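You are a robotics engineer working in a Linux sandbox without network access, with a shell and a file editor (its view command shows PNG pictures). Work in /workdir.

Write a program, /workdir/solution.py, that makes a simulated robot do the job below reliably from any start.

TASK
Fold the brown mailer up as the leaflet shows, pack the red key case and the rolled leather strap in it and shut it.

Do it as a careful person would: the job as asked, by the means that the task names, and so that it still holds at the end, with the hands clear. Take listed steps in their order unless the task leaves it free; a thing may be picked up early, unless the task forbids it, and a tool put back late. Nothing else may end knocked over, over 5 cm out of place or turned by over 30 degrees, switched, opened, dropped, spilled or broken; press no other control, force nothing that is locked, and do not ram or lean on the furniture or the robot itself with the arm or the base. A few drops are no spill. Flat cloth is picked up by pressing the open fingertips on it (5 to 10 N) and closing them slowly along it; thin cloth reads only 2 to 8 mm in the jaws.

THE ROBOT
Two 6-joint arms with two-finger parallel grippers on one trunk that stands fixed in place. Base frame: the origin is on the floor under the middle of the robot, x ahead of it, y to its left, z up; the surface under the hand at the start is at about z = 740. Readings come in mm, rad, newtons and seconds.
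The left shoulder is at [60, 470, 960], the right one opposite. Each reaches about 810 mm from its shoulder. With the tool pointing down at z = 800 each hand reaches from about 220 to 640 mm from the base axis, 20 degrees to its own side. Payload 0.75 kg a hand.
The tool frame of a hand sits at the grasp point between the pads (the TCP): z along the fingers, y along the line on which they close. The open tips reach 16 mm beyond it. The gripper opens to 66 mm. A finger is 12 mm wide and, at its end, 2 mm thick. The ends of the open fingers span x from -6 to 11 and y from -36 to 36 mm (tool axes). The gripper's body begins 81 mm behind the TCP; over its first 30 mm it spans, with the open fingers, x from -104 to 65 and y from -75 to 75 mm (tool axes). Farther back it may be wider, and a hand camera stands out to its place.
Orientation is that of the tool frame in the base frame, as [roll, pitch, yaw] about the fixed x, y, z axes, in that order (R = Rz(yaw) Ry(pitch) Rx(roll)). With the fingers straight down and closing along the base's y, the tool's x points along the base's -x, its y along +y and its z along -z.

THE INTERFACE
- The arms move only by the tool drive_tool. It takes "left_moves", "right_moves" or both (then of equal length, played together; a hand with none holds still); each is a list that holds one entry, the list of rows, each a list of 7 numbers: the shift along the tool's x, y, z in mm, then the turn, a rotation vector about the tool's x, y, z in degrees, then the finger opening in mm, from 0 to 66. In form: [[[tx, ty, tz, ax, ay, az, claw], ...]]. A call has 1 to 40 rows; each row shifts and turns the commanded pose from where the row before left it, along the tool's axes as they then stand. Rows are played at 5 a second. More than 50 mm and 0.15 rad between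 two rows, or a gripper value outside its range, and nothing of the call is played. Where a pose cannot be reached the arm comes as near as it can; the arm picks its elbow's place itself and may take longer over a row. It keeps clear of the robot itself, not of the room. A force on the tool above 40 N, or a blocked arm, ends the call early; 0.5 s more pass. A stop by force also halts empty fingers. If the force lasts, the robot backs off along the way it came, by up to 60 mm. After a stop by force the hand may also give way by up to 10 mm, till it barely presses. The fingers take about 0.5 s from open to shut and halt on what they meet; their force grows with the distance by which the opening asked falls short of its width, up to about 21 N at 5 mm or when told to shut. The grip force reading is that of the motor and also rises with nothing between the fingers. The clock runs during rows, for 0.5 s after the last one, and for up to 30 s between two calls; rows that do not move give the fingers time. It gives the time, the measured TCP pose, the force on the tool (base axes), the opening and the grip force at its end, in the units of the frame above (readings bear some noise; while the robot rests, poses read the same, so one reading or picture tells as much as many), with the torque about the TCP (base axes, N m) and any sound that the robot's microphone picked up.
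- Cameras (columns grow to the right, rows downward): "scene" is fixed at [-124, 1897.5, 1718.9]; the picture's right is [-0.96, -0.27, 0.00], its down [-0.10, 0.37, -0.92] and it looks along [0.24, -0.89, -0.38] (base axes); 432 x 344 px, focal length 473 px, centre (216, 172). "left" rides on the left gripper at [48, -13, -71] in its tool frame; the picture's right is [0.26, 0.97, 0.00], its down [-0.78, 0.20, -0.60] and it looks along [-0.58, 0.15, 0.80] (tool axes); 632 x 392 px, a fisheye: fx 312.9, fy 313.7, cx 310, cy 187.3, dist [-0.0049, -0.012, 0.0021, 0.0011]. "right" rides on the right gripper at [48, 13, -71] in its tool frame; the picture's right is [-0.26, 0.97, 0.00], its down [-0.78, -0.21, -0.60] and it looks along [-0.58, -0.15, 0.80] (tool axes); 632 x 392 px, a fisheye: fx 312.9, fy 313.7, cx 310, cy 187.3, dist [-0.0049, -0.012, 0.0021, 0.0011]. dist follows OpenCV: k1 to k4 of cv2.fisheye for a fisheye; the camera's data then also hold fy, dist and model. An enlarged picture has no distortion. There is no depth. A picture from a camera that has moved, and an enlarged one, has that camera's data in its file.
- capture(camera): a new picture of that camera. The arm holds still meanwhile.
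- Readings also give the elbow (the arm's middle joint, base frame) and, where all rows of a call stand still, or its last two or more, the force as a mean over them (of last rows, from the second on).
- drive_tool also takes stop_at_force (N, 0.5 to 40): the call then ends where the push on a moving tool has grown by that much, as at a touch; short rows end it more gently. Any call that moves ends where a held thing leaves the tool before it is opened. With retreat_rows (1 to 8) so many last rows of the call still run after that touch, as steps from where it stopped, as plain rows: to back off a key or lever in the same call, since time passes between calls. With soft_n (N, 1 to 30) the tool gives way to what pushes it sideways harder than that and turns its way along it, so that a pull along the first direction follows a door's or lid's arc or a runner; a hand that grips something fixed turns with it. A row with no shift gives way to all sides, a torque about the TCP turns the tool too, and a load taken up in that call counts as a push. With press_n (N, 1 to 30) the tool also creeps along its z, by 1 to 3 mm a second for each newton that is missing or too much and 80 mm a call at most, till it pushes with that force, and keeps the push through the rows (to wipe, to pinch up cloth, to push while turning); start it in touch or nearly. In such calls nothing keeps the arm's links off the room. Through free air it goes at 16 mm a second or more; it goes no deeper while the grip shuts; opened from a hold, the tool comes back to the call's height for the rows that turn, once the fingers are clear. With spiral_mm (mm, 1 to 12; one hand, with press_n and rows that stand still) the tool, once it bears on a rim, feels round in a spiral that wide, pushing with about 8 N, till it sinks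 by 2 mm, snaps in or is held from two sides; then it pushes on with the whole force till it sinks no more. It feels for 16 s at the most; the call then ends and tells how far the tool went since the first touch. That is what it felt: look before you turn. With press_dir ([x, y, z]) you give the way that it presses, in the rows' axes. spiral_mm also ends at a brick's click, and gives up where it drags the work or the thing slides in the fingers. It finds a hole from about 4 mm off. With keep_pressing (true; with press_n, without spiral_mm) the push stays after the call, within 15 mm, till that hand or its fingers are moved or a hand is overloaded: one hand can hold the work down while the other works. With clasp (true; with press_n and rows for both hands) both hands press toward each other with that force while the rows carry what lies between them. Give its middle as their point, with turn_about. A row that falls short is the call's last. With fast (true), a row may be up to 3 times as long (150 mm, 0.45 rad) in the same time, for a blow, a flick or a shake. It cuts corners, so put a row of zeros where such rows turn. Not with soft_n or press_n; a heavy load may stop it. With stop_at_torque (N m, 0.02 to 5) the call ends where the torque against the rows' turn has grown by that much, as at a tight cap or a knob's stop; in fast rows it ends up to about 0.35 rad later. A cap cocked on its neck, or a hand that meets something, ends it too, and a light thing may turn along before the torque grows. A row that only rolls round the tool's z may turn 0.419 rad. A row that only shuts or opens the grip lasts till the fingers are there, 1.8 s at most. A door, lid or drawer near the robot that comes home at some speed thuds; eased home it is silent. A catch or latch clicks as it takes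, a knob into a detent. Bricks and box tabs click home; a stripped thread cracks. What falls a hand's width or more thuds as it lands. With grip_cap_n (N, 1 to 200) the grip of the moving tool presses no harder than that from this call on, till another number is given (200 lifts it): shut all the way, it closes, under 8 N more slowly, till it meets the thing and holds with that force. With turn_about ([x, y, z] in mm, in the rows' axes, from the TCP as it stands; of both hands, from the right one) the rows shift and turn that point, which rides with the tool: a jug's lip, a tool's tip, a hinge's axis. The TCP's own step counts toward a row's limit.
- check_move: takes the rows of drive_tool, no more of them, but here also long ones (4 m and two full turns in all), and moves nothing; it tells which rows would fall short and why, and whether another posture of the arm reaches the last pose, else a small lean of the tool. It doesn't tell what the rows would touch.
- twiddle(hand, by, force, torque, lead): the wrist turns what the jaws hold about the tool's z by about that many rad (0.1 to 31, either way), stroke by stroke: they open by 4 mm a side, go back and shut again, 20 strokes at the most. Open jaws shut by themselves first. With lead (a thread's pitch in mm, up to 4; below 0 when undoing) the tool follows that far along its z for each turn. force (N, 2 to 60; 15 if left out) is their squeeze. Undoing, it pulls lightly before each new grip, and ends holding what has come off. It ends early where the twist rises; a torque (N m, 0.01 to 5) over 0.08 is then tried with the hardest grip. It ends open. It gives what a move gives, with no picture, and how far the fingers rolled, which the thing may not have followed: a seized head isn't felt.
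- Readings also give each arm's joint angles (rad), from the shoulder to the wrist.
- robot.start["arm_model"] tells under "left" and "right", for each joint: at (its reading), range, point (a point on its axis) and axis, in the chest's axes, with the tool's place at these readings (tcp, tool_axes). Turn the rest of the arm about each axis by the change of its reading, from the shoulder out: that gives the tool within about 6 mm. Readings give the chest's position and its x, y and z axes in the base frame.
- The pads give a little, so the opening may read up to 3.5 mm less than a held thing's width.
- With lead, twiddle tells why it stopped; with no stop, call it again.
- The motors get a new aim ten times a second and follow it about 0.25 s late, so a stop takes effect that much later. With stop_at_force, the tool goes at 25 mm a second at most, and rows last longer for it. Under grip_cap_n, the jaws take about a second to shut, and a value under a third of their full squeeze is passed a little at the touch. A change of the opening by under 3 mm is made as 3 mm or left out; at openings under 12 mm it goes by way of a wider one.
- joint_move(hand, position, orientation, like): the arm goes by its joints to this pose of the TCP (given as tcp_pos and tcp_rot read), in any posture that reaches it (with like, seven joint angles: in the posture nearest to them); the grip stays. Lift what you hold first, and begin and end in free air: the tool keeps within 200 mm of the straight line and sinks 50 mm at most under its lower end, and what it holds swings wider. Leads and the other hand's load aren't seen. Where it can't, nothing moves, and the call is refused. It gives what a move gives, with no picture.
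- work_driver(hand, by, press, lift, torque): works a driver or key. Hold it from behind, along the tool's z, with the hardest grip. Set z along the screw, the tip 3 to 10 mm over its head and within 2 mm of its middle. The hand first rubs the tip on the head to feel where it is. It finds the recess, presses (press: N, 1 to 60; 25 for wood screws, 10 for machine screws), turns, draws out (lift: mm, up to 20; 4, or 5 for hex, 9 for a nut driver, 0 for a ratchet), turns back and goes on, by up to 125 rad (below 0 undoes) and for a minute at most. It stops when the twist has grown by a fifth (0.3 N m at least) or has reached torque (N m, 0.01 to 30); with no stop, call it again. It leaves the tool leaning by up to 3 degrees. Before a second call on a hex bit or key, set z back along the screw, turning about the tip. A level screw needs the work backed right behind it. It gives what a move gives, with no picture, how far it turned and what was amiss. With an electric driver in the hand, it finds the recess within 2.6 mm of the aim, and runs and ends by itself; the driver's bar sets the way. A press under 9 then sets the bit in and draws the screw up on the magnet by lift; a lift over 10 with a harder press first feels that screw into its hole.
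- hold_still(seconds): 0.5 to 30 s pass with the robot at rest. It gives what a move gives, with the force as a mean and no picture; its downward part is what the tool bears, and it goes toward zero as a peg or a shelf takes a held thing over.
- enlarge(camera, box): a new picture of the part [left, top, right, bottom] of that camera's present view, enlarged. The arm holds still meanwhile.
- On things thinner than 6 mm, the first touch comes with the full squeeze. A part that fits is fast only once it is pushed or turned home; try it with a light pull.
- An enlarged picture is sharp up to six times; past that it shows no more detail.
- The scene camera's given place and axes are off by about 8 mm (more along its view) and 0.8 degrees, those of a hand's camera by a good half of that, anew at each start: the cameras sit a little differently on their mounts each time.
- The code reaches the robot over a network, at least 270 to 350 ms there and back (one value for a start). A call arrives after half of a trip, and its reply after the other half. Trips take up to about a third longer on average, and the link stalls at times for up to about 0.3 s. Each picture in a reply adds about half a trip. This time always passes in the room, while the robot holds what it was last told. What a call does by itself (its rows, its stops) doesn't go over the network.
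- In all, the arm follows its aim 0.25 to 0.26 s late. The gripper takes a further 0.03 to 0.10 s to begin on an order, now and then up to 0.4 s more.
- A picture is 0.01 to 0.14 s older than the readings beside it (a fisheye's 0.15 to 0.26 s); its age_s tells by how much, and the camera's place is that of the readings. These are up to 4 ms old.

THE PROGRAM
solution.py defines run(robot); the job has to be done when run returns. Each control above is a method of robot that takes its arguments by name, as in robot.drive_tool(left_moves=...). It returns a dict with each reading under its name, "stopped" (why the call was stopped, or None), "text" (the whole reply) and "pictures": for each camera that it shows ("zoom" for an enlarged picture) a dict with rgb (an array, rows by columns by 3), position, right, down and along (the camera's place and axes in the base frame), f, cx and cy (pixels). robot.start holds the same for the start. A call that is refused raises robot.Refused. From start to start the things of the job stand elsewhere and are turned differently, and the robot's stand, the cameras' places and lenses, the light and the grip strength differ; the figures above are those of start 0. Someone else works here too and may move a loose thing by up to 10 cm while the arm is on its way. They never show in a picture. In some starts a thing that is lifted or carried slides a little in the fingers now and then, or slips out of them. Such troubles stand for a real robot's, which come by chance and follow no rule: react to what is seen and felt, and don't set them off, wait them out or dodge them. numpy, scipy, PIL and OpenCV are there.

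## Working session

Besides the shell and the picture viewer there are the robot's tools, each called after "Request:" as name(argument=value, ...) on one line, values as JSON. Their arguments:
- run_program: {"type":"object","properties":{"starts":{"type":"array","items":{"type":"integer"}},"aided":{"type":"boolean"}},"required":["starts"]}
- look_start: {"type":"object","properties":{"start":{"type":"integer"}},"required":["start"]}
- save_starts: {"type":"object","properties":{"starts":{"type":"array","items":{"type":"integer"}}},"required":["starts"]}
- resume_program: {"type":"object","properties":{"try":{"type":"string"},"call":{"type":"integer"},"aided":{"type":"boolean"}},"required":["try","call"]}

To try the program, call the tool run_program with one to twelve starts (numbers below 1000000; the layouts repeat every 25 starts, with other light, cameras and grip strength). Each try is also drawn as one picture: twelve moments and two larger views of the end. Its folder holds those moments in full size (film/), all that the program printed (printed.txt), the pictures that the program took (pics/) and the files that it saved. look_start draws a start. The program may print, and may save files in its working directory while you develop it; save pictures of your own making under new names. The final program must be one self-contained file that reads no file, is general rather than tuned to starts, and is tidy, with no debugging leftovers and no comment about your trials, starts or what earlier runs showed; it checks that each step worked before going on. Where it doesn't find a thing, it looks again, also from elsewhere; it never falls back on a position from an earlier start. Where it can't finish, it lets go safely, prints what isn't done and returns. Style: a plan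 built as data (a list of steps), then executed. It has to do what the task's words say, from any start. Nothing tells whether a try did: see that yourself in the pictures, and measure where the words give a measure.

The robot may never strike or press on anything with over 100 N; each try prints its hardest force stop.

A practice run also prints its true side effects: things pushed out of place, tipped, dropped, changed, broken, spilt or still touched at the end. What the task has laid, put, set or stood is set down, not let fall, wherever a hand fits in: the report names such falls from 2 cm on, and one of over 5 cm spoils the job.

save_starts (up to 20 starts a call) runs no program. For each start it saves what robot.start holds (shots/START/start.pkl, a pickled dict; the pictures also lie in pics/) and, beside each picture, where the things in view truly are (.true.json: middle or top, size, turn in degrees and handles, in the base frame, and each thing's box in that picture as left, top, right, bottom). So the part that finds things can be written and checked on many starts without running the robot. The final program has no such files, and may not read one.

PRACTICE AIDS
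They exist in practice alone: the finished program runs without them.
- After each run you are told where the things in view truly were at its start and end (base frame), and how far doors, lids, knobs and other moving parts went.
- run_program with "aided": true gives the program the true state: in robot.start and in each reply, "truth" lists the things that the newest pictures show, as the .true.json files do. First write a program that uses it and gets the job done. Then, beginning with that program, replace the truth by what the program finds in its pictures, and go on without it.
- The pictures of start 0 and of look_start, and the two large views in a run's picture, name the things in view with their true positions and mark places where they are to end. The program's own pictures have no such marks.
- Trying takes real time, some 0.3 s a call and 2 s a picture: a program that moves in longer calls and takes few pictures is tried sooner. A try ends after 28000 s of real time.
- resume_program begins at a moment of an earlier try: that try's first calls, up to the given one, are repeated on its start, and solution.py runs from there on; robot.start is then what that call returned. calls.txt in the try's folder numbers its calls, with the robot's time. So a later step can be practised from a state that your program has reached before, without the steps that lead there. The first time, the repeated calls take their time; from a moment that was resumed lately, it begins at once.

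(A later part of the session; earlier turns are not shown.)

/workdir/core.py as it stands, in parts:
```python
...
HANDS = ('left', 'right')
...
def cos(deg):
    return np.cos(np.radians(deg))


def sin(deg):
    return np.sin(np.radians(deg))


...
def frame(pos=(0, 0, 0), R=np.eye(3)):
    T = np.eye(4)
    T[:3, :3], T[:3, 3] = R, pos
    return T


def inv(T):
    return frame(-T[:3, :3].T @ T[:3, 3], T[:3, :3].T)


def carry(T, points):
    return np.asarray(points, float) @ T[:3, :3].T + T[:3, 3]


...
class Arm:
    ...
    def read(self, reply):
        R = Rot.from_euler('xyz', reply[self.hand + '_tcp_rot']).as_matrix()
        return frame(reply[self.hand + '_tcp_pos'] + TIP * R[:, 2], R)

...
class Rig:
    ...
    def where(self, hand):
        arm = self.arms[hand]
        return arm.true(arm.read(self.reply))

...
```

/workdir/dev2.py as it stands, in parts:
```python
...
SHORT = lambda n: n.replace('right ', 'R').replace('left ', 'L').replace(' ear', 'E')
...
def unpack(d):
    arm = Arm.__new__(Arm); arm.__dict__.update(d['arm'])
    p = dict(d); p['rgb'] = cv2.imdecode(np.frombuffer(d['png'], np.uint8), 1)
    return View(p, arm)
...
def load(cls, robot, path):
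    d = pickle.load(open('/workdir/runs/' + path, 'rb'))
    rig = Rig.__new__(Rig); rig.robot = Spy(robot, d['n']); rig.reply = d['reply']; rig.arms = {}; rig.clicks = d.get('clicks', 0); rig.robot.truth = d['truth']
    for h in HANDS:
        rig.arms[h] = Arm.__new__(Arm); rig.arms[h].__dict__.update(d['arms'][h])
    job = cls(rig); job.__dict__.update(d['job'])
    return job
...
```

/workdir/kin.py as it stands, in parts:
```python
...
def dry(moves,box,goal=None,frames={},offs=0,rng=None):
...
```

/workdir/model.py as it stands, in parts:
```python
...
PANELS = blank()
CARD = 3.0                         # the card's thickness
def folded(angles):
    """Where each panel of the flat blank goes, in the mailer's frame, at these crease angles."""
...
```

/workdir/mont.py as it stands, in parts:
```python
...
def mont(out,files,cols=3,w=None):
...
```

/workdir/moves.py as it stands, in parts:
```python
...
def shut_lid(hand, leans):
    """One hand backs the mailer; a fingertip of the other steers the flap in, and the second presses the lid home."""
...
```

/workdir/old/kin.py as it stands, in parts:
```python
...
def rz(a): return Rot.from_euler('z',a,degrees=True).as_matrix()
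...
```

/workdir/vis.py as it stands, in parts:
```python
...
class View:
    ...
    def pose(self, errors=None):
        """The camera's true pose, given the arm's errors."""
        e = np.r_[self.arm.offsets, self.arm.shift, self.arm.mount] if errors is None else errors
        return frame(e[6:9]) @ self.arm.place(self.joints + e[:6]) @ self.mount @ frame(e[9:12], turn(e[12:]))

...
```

```bash
cd /workdir; cat > k5.py <<'EOF'
exec(open('kin.py').read())
F=lambda x,y=-25,a=0: frame((x,y,740),rz(a))
for x,y,a in ((378,-25,0),(378,-25,-5),(378,-25,5),(390,-10,0),(370,-10,0),(370,0,0),(360,0,0)):
  s,R=dry(shut_lid('right',90),F(x,y,a)); print(x,y,a,s)
  for h in HANDS:
    print('   ',h,{k:int(min(r[3] for r in R if r[0]==k and r[1]==h)) for k in sorted({r[0] for r in R if r[1]==h})})
EOF
python3 k5.py
```

```text
378 -25 0 margin 8@2l pitch 33@6r step 4@7r
    left {0: 18, 1: 10, 2: 8, 12: 10}
    right {0: 15, 1: 16, 3: 20, 4: 21, 5: 12, 6: 10, 7: 15, 8: 31, 9: 32, 10: 31, 11: 30, 12: 31}
378 -25 -5 margin 4@2l[-35  75  28 -66  70 112] pitch 36@6r step 3@7r
    left {0: 12, 1: 5, 2: 4, 12: 6}
    right {0: 19, 1: 20, 3: 23, 4: 14, 5: 6, 6: 4, 7: 8, 8: 27, 9: 32, 10: 31, 11: 30, 12: 31}
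378 -25 5 margin 11@0r pitch 30@6r step 4@7r
    left {0: 23, 1: 14, 2: 12, 12: 14}
    right {0: 11, 1: 12, 3: 16, 4: 29, 5: 19, 6: 17, 7: 23, 8: 31, 9: 32, 10: 31, 11: 30, 12: 31}
390 -10 0 margin 0@0r[ 47  61 -14  10  93 128] pitch 35@6r step 3@7r
    left {0: 17, 1: 10, 2: 8, 12: 10}
    right {0: 0, 1: 1, 3: 6, 4: 23, 5: 15, 6: 13, 7: 18, 8: 28, 9: 29, 10: 28, 11: 27, 12: 27}
370 -10 0 margin 9@6r pitch 35@6r step 3@7r
    left {0: 21, 1: 13, 2: 11, 12: 13}
    right {0: 12, 1: 12, 3: 16, 4: 20, 5: 11, 6: 9, 7: 14, 8: 30, 9: 31, 10: 30, 11: 29, 12: 29}
370 0 0 margin 6@0r[ 49  57 -11   9  90 130] pitch 36@6r step 3@7r
    left {0: 21, 1: 14, 2: 12, 12: 14}
    right {0: 6, 1: 7, 3: 11, 4: 20, 5: 12, 6: 9, 7: 14, 8: 28, 9: 29, 10: 29, 11: 28, 12: 28}
360 0 0 margin 8@6r pitch 36@6r step 3@7r
    left {0: 23, 1: 15, 2: 13, 12: 15}
    right {0: 11, 1: 12, 3: 15, 4: 18, 5: 10, 6: 8, 7: 12, 8: 29, 9: 30, 10: 29, 11: 29, 12: 29}
```

```bash
cd /workdir && cat v1.py mont.py; for r in runs/05[3-9]* runs/06*; do echo $r $(ls $r | grep -c ds_); done; python3 - <<'EOF'
import pickle,glob
for r in ('058_start3','061_start7'):
    for f in sorted(glob.glob('/workdir/runs/%s/ds_*.pkl'%r)):
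        d=pickle.load(open(f,'rb')); print(f[-10:-4],d['tag'],d['index'],len(d['views']),end='; ')
    print()
EOF
```

```text
from solution import *
import sys
d = pickle.load(open('runs/057_start2/ds_%s.pkl' % sys.argv[1], 'rb'))
views = [unpack(v) for v in d['views']]
B = pickle.load(open('runs/057_start2/ds_037.pkl','rb'))['frames']['mailer']
print(d['tag'], len(views), B[:3,3])
out = []
for v in views[int(sys.argv[2]):int(sys.argv[3])]:
    us, vs = np.arange(60, -60, -0.25), np.arange(230, 50, -0.25)
    P = np.stack(np.broadcast_arrays(us[:, None], vs[None, :] * SIDE[v.arm.hand], 3.0), -1)
    im = np.nan_to_num(sample(v.lens['rgb'].astype(np.float32), v.pixels(carry(inv(v.pose()) @ B, P))))
    im = im.astype(np.uint8).copy()
    for vv in (70, 80, 90, 220): cv2.line(im, (int((230 - vv) * 4), 230), (int((230 - vv) * 4), 250), (255, 0, 0))
    out.append(im)
cv2.imwrite('pics/a.png', np.hstack(out)[..., ::-1])
import sys,cv2,numpy as np
def mont(out,files,cols=3,w=None):
    ims=[cv2.imread(f) if isinstance(f,str) else f for f in files]
    if w: ims=[cv2.resize(i,(w,int(i.shape[0]*w/i.shape[1])),interpolation=cv2.INTER_CUBIC if w>i.shape[1] else cv2.INTER_AREA) for i in ims]
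    for i,f in zip(ims,files):
        if isinstance(f,str): cv2.putText(i,f.split('/')[-1][:-4],(3,14),0,0.5,(0,255,255),1)
    H=max(i.shape[0] for i in ims); W=max(i.shape[1] for i in ims)
    rows=(len(ims)+cols-1)//cols
    M=np.zeros((rows*H,cols*W,3),np.uint8)
    for k,i in enumerate(ims): M[k//cols*H:k//cols*H+i.shape[0],k%cols*W:k%cols*W+i.shape[1]]=i
    cv2.imwrite(out,M)
if __name__=='__main__':
    mont(sys.argv[1],sys.argv[4:],int(sys.argv[2]),int(sys.argv[3]))
runs/053_start0 13
runs/053_start1 8
runs/053_start2 8
runs/053_start3 8
runs/053_start4 8
runs/053_start5 8
runs/054_start0 8
runs/054_start1 14
runs/054_start17 16
runs/055_start0 16
runs/055_start1 19
runs/055_start17 6
runs/056_start1 2
runs/057_start0 14
runs/057_start17 16
runs/057_start2 15
runs/058_start16 18
runs/058_start3 27
runs/058_start4 16
runs/059_start16 0
runs/060_start16 3
runs/061_start1 15
runs/061_start5 39
runs/061_start6 39
runs/061_start7 27
runs/062_start1 1
runs/063_start1 4
ds_035 survey 0 16; ds_037 park 0 2; ds_050 look 0 2; ds_062 look 0 2; ds_073 look 0 2; ds_085 look 1 2; ds_109 look 2 2; ds_125 look 3 2; ds_137 look 4 2; ds_155 look 5 2; ds_188 look 6 2; ds_223 look 7 2; ds_265 look 8 2; ds_297 look 8 2; ds_332 look 10 2; ds_334 key case 12 1; ds_339 key case 12 1; ds_344 held 12 1; ds_354 look 12 2; ds_356 leather strap 13 1; ds_360 leather strap 13 1; ds_365 held 13 1; ds_378 look 13 2; ds_406 look 14 2; ds_429 look 15 2; ds_440 look 16 2; ds_459 look 17 2; 
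ds_035 survey 0 16; ds_037 park 0 2; ds_050 look 0 2; ds_064 look 0 2; ds_075 look 1 2; ds_098 look 2 2; ds_110 look 3 2; ds_124 look 4 2; ds_142 look 5 2; ds_174 look 6 2; ds_205 look 7 2; ds_248 look 8 2; ds_258 look 9 2; ds_297 look 10 2; ds_307 look 11 2; ds_309 key case 12 1; ds_313 key case 12 1; ds_318 held 12 1; ds_328 look 12 2; ds_330 leather strap 13 1; ds_333 leather strap 13 1; ds_338 held 13 1; ds_350 look 13 2; ds_374 look 14 2; ds_397 look 15 2; ds_407 look 16 2; ds_425 look 17 2; 
```

```bash
cd /workdir && cat > ds.py <<'EOF'
import pickle,glob,sys,time
for f in ('core','model','vis','moves','job'): exec(open('/workdir/%s.py'%f).read())
exec(open('/workdir/dev2.py').read())
from mont import mont
def ld(r,n): return pickle.load(open('/workdir/runs/%s/ds_%03d.pkl'%(r,int(n)),'rb'))
def vs(d): return [unpack(v) for v in d['views']]
EOF
python3 - <<'EOF'
exec(open('/workdir/ds.py').read())
ims=[]
for n in (37,64,98,142,205,258):
    ims+=[v.lens['rgb'][...,::-1].copy() for v in vs(ld('061_start7',n))]
mont('pics/a.png',ims,3)
ims=[]
for n in (307,309,313,318,330,333,338,350):
    ims+=[v.lens['rgb'][...,::-1].copy() for v in vs(ld('061_start7',n))]
mont('pics/b.png',ims,3)
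ims=[]
for n in (374,397,407,425):
    ims+=[v.lens['rgb'][...,::-1].copy() for v in vs(ld('061_start7',n))]
mont('pics/c.png',ims,2)
EOF
```

```text
(no output)
```

View /workdir/pics/a.png

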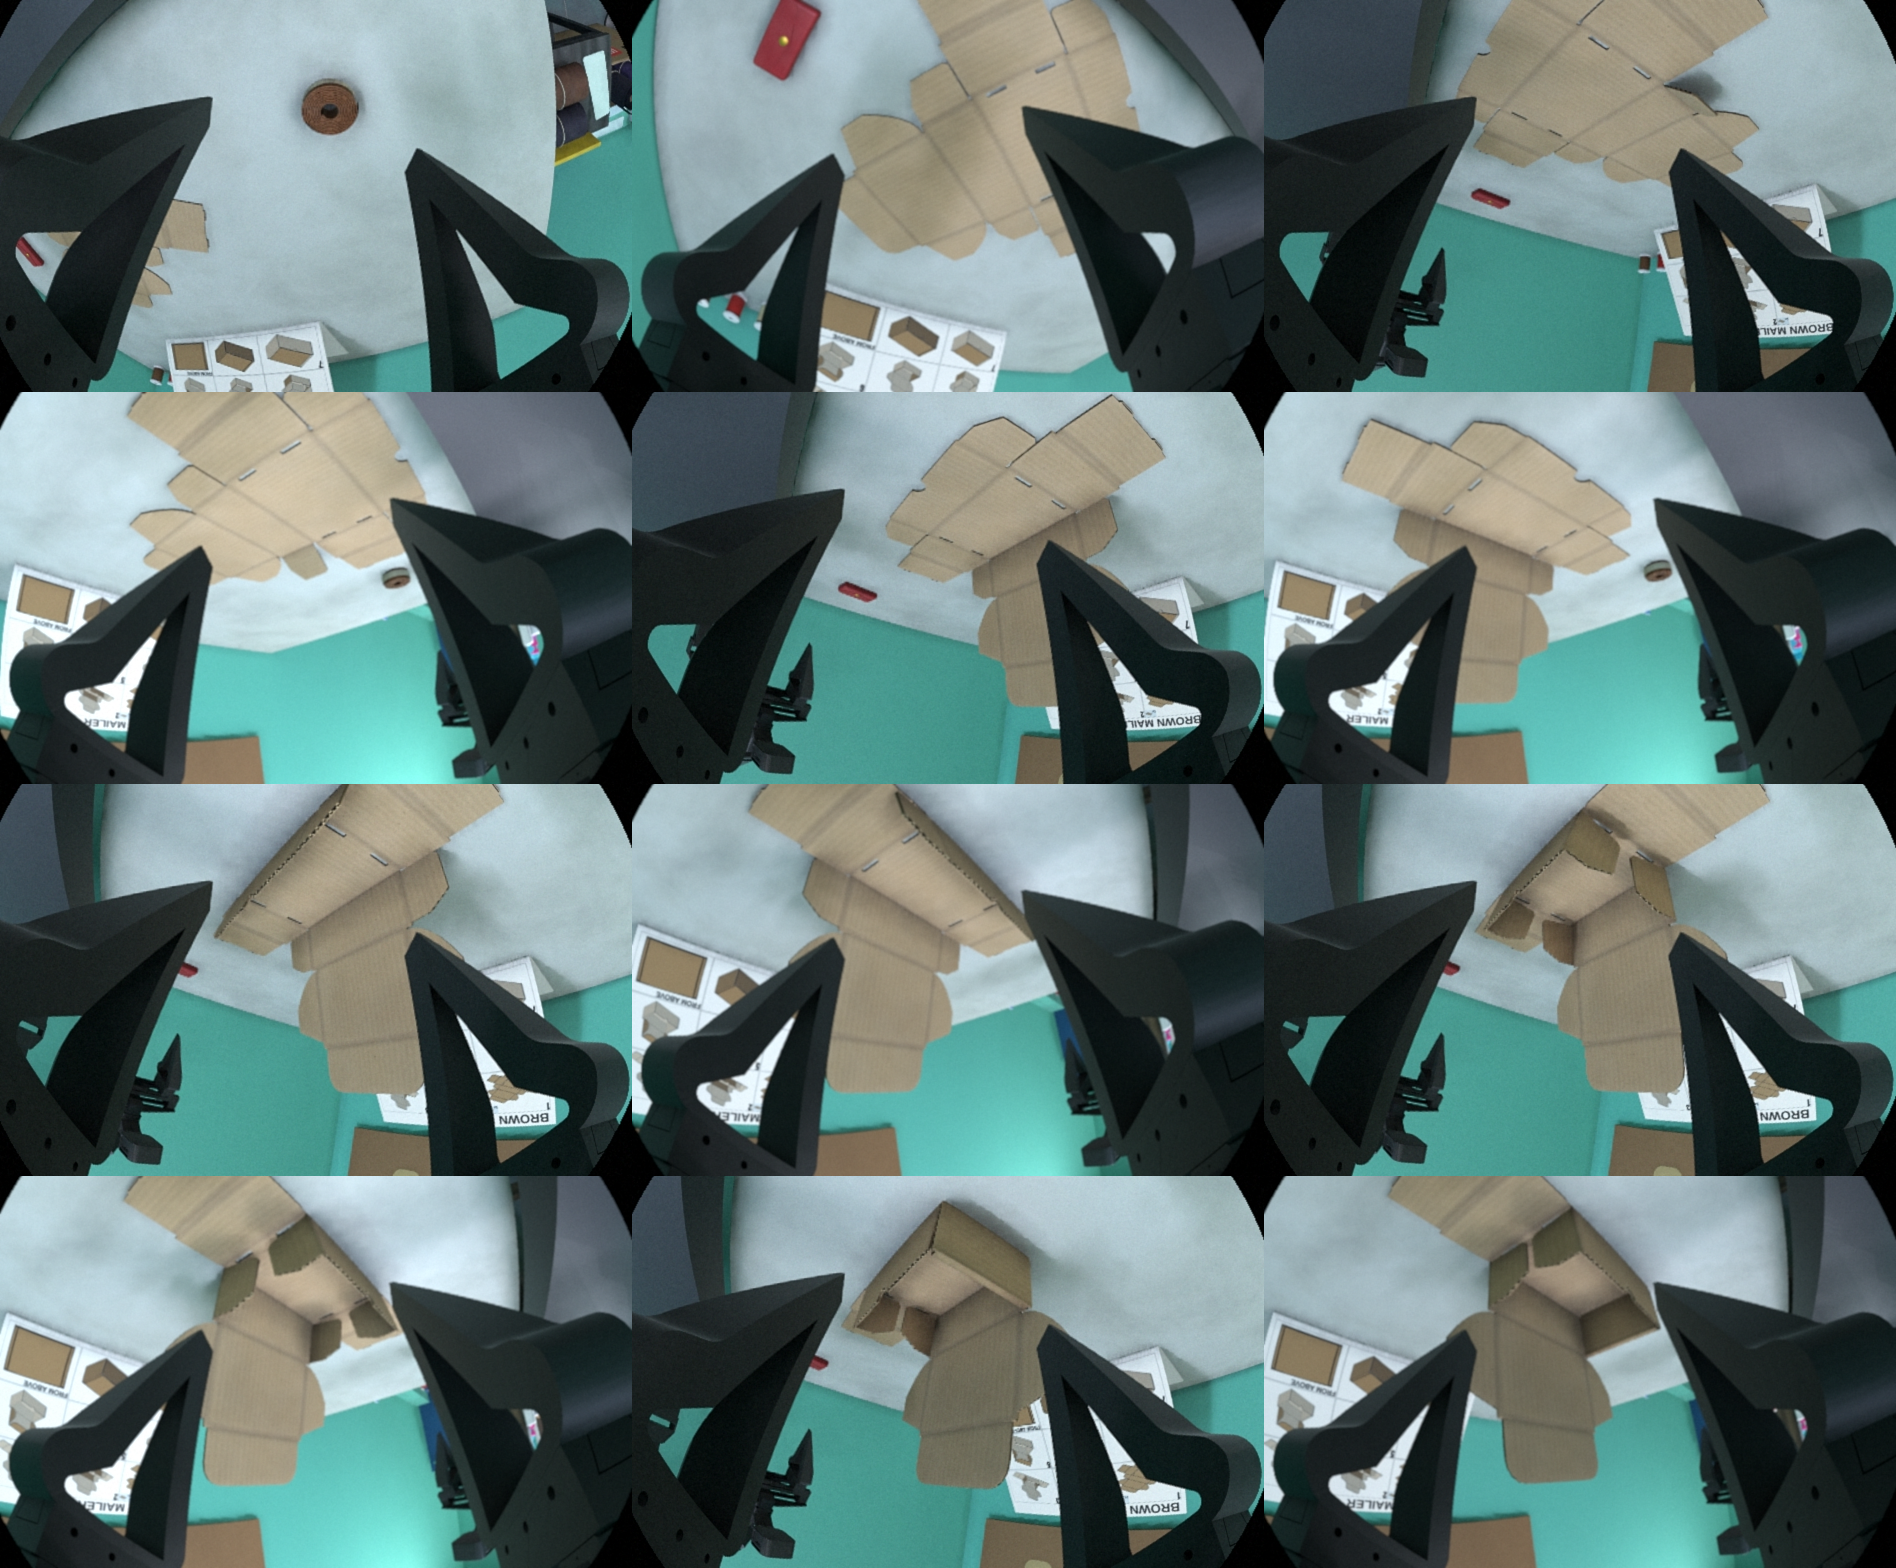

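View /workdir/pics/b.png

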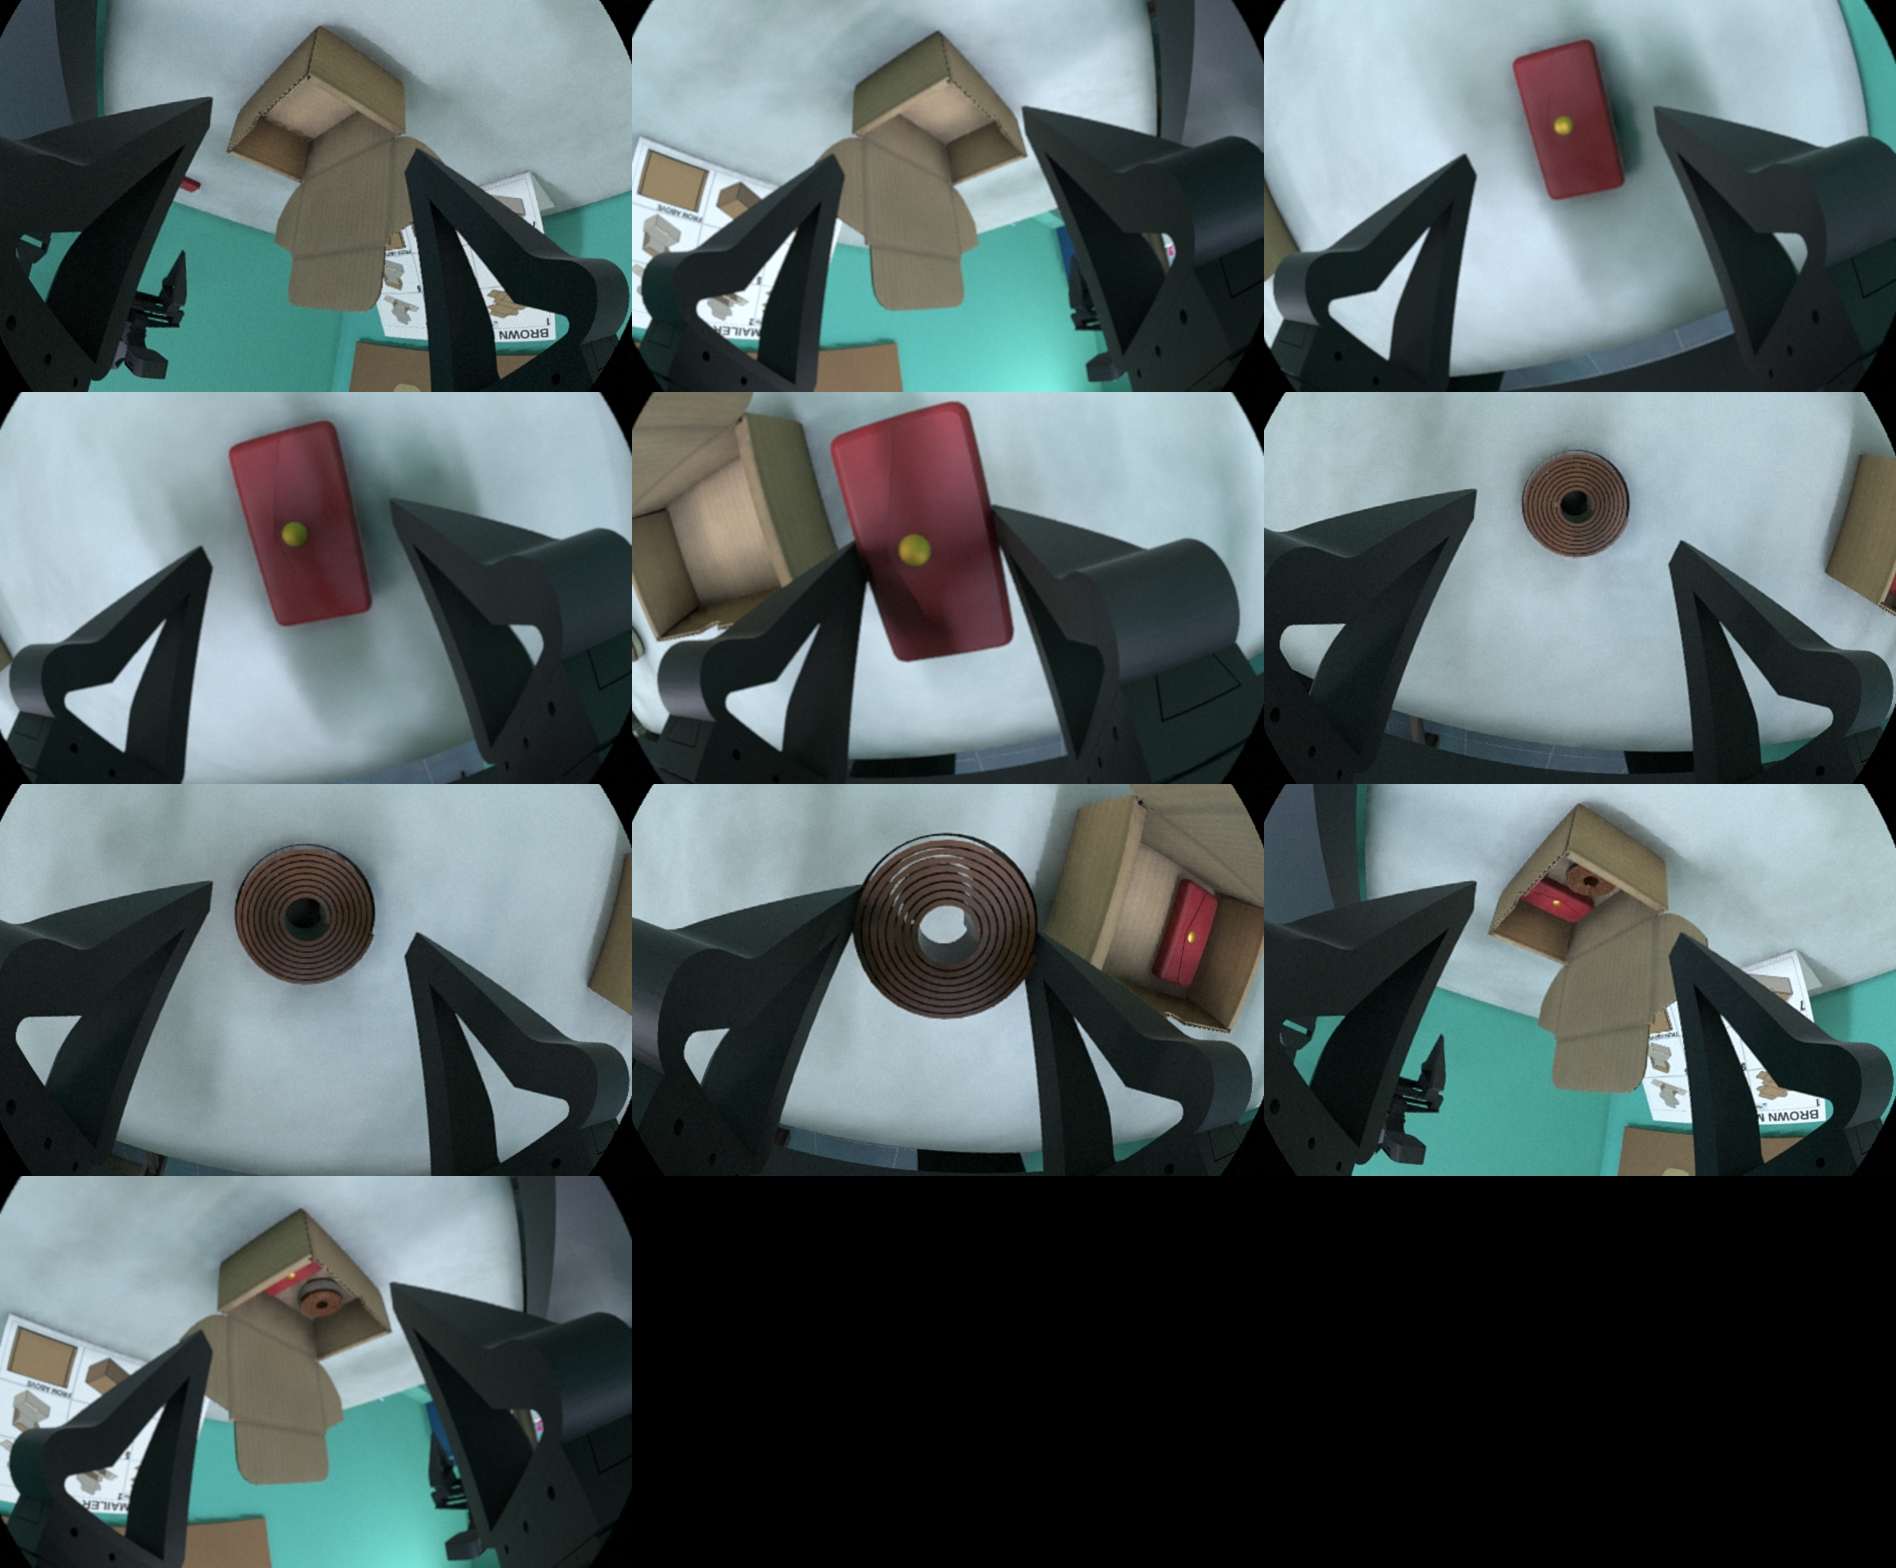

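View /workdir/pics/c.png

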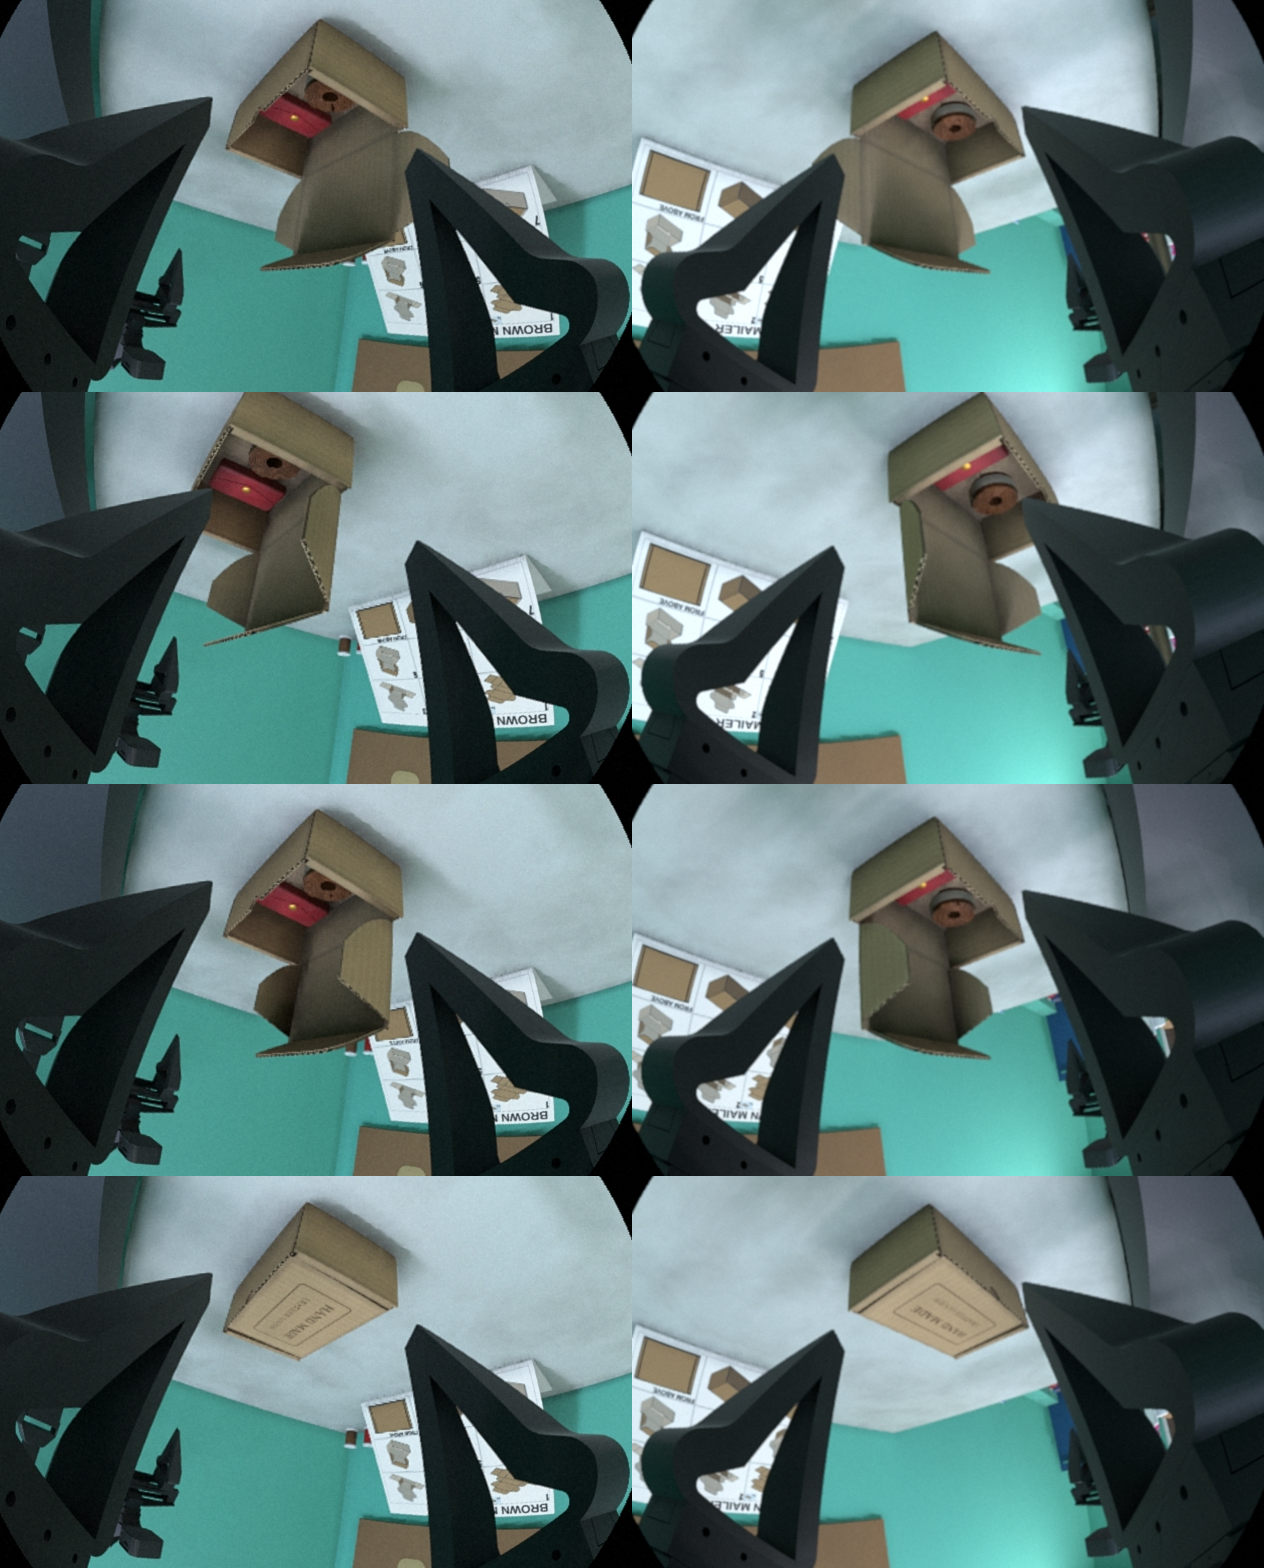

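```bash
cd /workdir && cat > see0.py <<'EOF'
class Solid:
    """A convex prism, as the planes that bound it."""
    def __init__(self, outline, height):
        corners = cv2.convexHull(np.float32(outline))[:, 0].astype(float)
        sides = (np.roll(corners, -1, 0) - corners) @ [[0, -1], [1, 0]]
        self.normals = np.vstack([np.c_[sides, np.zeros(len(sides))], [[0, 0, 1], [0, 0, -1]]])
        self.offsets = np.r_[(sides * corners).sum(1), height, 0]
        middle, radius = cv2.minEnclosingCircle(np.float32(corners))
        self.middle, self.radius = np.array([*middle, height / 2]), np.hypot(radius, height / 2)

    def hits(self, T, rays):
        """Which rays from the origin meet the solid at pose T, and how far out."""
        middle = carry(T, self.middle)
        near = np.flatnonzero(np.float32(middle) @ rays > np.sqrt(max(0, middle @ middle - self.radius ** 2)))
        normals = self.normals @ T[:3, :3].T
        along = np.float32(normals) @ rays[:, near] + 1e-9
        depth = np.float32(self.offsets + normals @ T[:3, 3])[:, None] / along
        enter = np.where(along < 0, depth, 0).max(0)
        hit = enter < np.where(along > 0, depth, np.inf).min(0)
        return near[hit], enter[hit]
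SOLIDS = {n: Solid(p[3], CARD) for n, p in PANELS.items()}

def rays_of(view, px):
    c = view.lens
    xy = (px - (c['cx'], c['cy'])) / (c['f'], c['fy'])
    r = np.linalg.norm(xy, axis=-1) + 1e-9
    a = np.linspace(0, 1.6, 200)
    a = np.interp(r, a * np.polyval([*c['dist'][::-1], 1], a * a), a)
    return np.concatenate([xy * (np.sin(a) / r)[..., None], np.cos(a)[..., None]], -1)
def labels(view, box, ang, step=1):
    H, W = view.light.shape
    px = np.stack(np.meshgrid(np.arange(0, W, step), np.arange(0, H, step)), -1)
    rays = np.float32(rays_of(view, px).reshape(-1, 3).T.copy())
    z = np.full(rays.shape[1], np.inf); lab = np.zeros(rays.shape[1], int)
    E = inv(view.pose()) @ box
    for k, (n, T) in enumerate(folded(ang).items()):
        i, d = SOLIDS[n].hits(E @ T, rays); c = d < z[i]; z[i[c]] = d[c]; lab[i[c]] = k + 1
    return lab.reshape(px.shape[:2])
def overlay(view, box, ang, s=2):
    lab = labels(view, box, ang, 1 / s)
    im = cv2.resize(view.lens['rgb'][..., ::-1], None, fx=s, fy=s, interpolation=cv2.INTER_CUBIC)
    im = np.roll(im, (-(s // 2) + 1, -(s // 2) + 1), (0, 1)).copy()
    e = (lab != np.roll(lab, 1, 0)) | (lab != np.roll(lab, 1, 1)); im[e] = (255, 0, 0)
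    return im
EOF
python3 - <<'EOF'
exec(open('/workdir/ds.py').read()); exec(open('/workdir/see0.py').read())
ims=[]
for n in (64,205,307,425):
    d=ld('061_start7',n); print({SHORT(k):round(v) for k,v in d['measures'].items()})
    ims+=[overlay(v,d['frames']['mailer'],d['measures'])[:660,300:1050] for v in vs(d)]
mont('pics/a.png',ims,2)
EOF
```

```text
{'floor': 0, 'front': 0, 'back': 0, 'lid': 0, 'flap': 0, 'LfrontE': 0, 'LbackE': 42, 'Lwing': 0, 'Louter': 0, 'Ltop': 0, 'Linner': 0, 'RfrontE': 0, 'RbackE': 0, 'Rwing': 0, 'Router': 0, 'Rtop': 0, 'Rinner': 0, 'clicks': 0, 'x': 338, 'y': -13, 'yaw': -6, 'key case': 1, 'leather strap': 1}
{'floor': 0, 'front': 81, 'back': 77, 'lid': 0, 'flap': 0, 'LfrontE': 94, 'LbackE': 93, 'Lwing': 0, 'Louter': 0, 'Ltop': 0, 'Linner': 0, 'RfrontE': 93, 'RbackE': 94, 'Rwing': 0, 'Router': 0, 'Rtop': 0, 'Rinner': 0, 'clicks': 0, 'x': 429, 'y': -24, 'yaw': -1, 'key case': 1, 'leather strap': 1}
{'floor': 0, 'front': 89, 'back': 90, 'lid': 1, 'flap': 0, 'LfrontE': 90, 'LbackE': 90, 'Lwing': 0, 'Louter': 90, 'Ltop': 93, 'Linner': 87, 'RfrontE': 90, 'RbackE': 90, 'Rwing': 0, 'Router': 90, 'Rtop': 93, 'Rinner': 86, 'clicks': 4, 'x': 432, 'y': -22, 'yaw': -2, 'key case': 1, 'leather strap': 1}
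{'floor': 0, 'front': 89, 'back': 91, 'lid': 91, 'flap': 60, 'LfrontE': 90, 'LbackE': 90, 'Lwing': 92, 'Louter': 90, 'Ltop': 92, 'Linner': 87, 'RfrontE': 90, 'RbackE': 90, 'Rwing': 93, 'Router': 90, 'Rtop': 93, 'Rinner': 86, 'clicks': 4, 'x': 384, 'y': -27, 'yaw': 2, 'key case': 0, 'leather strap': 0}
```

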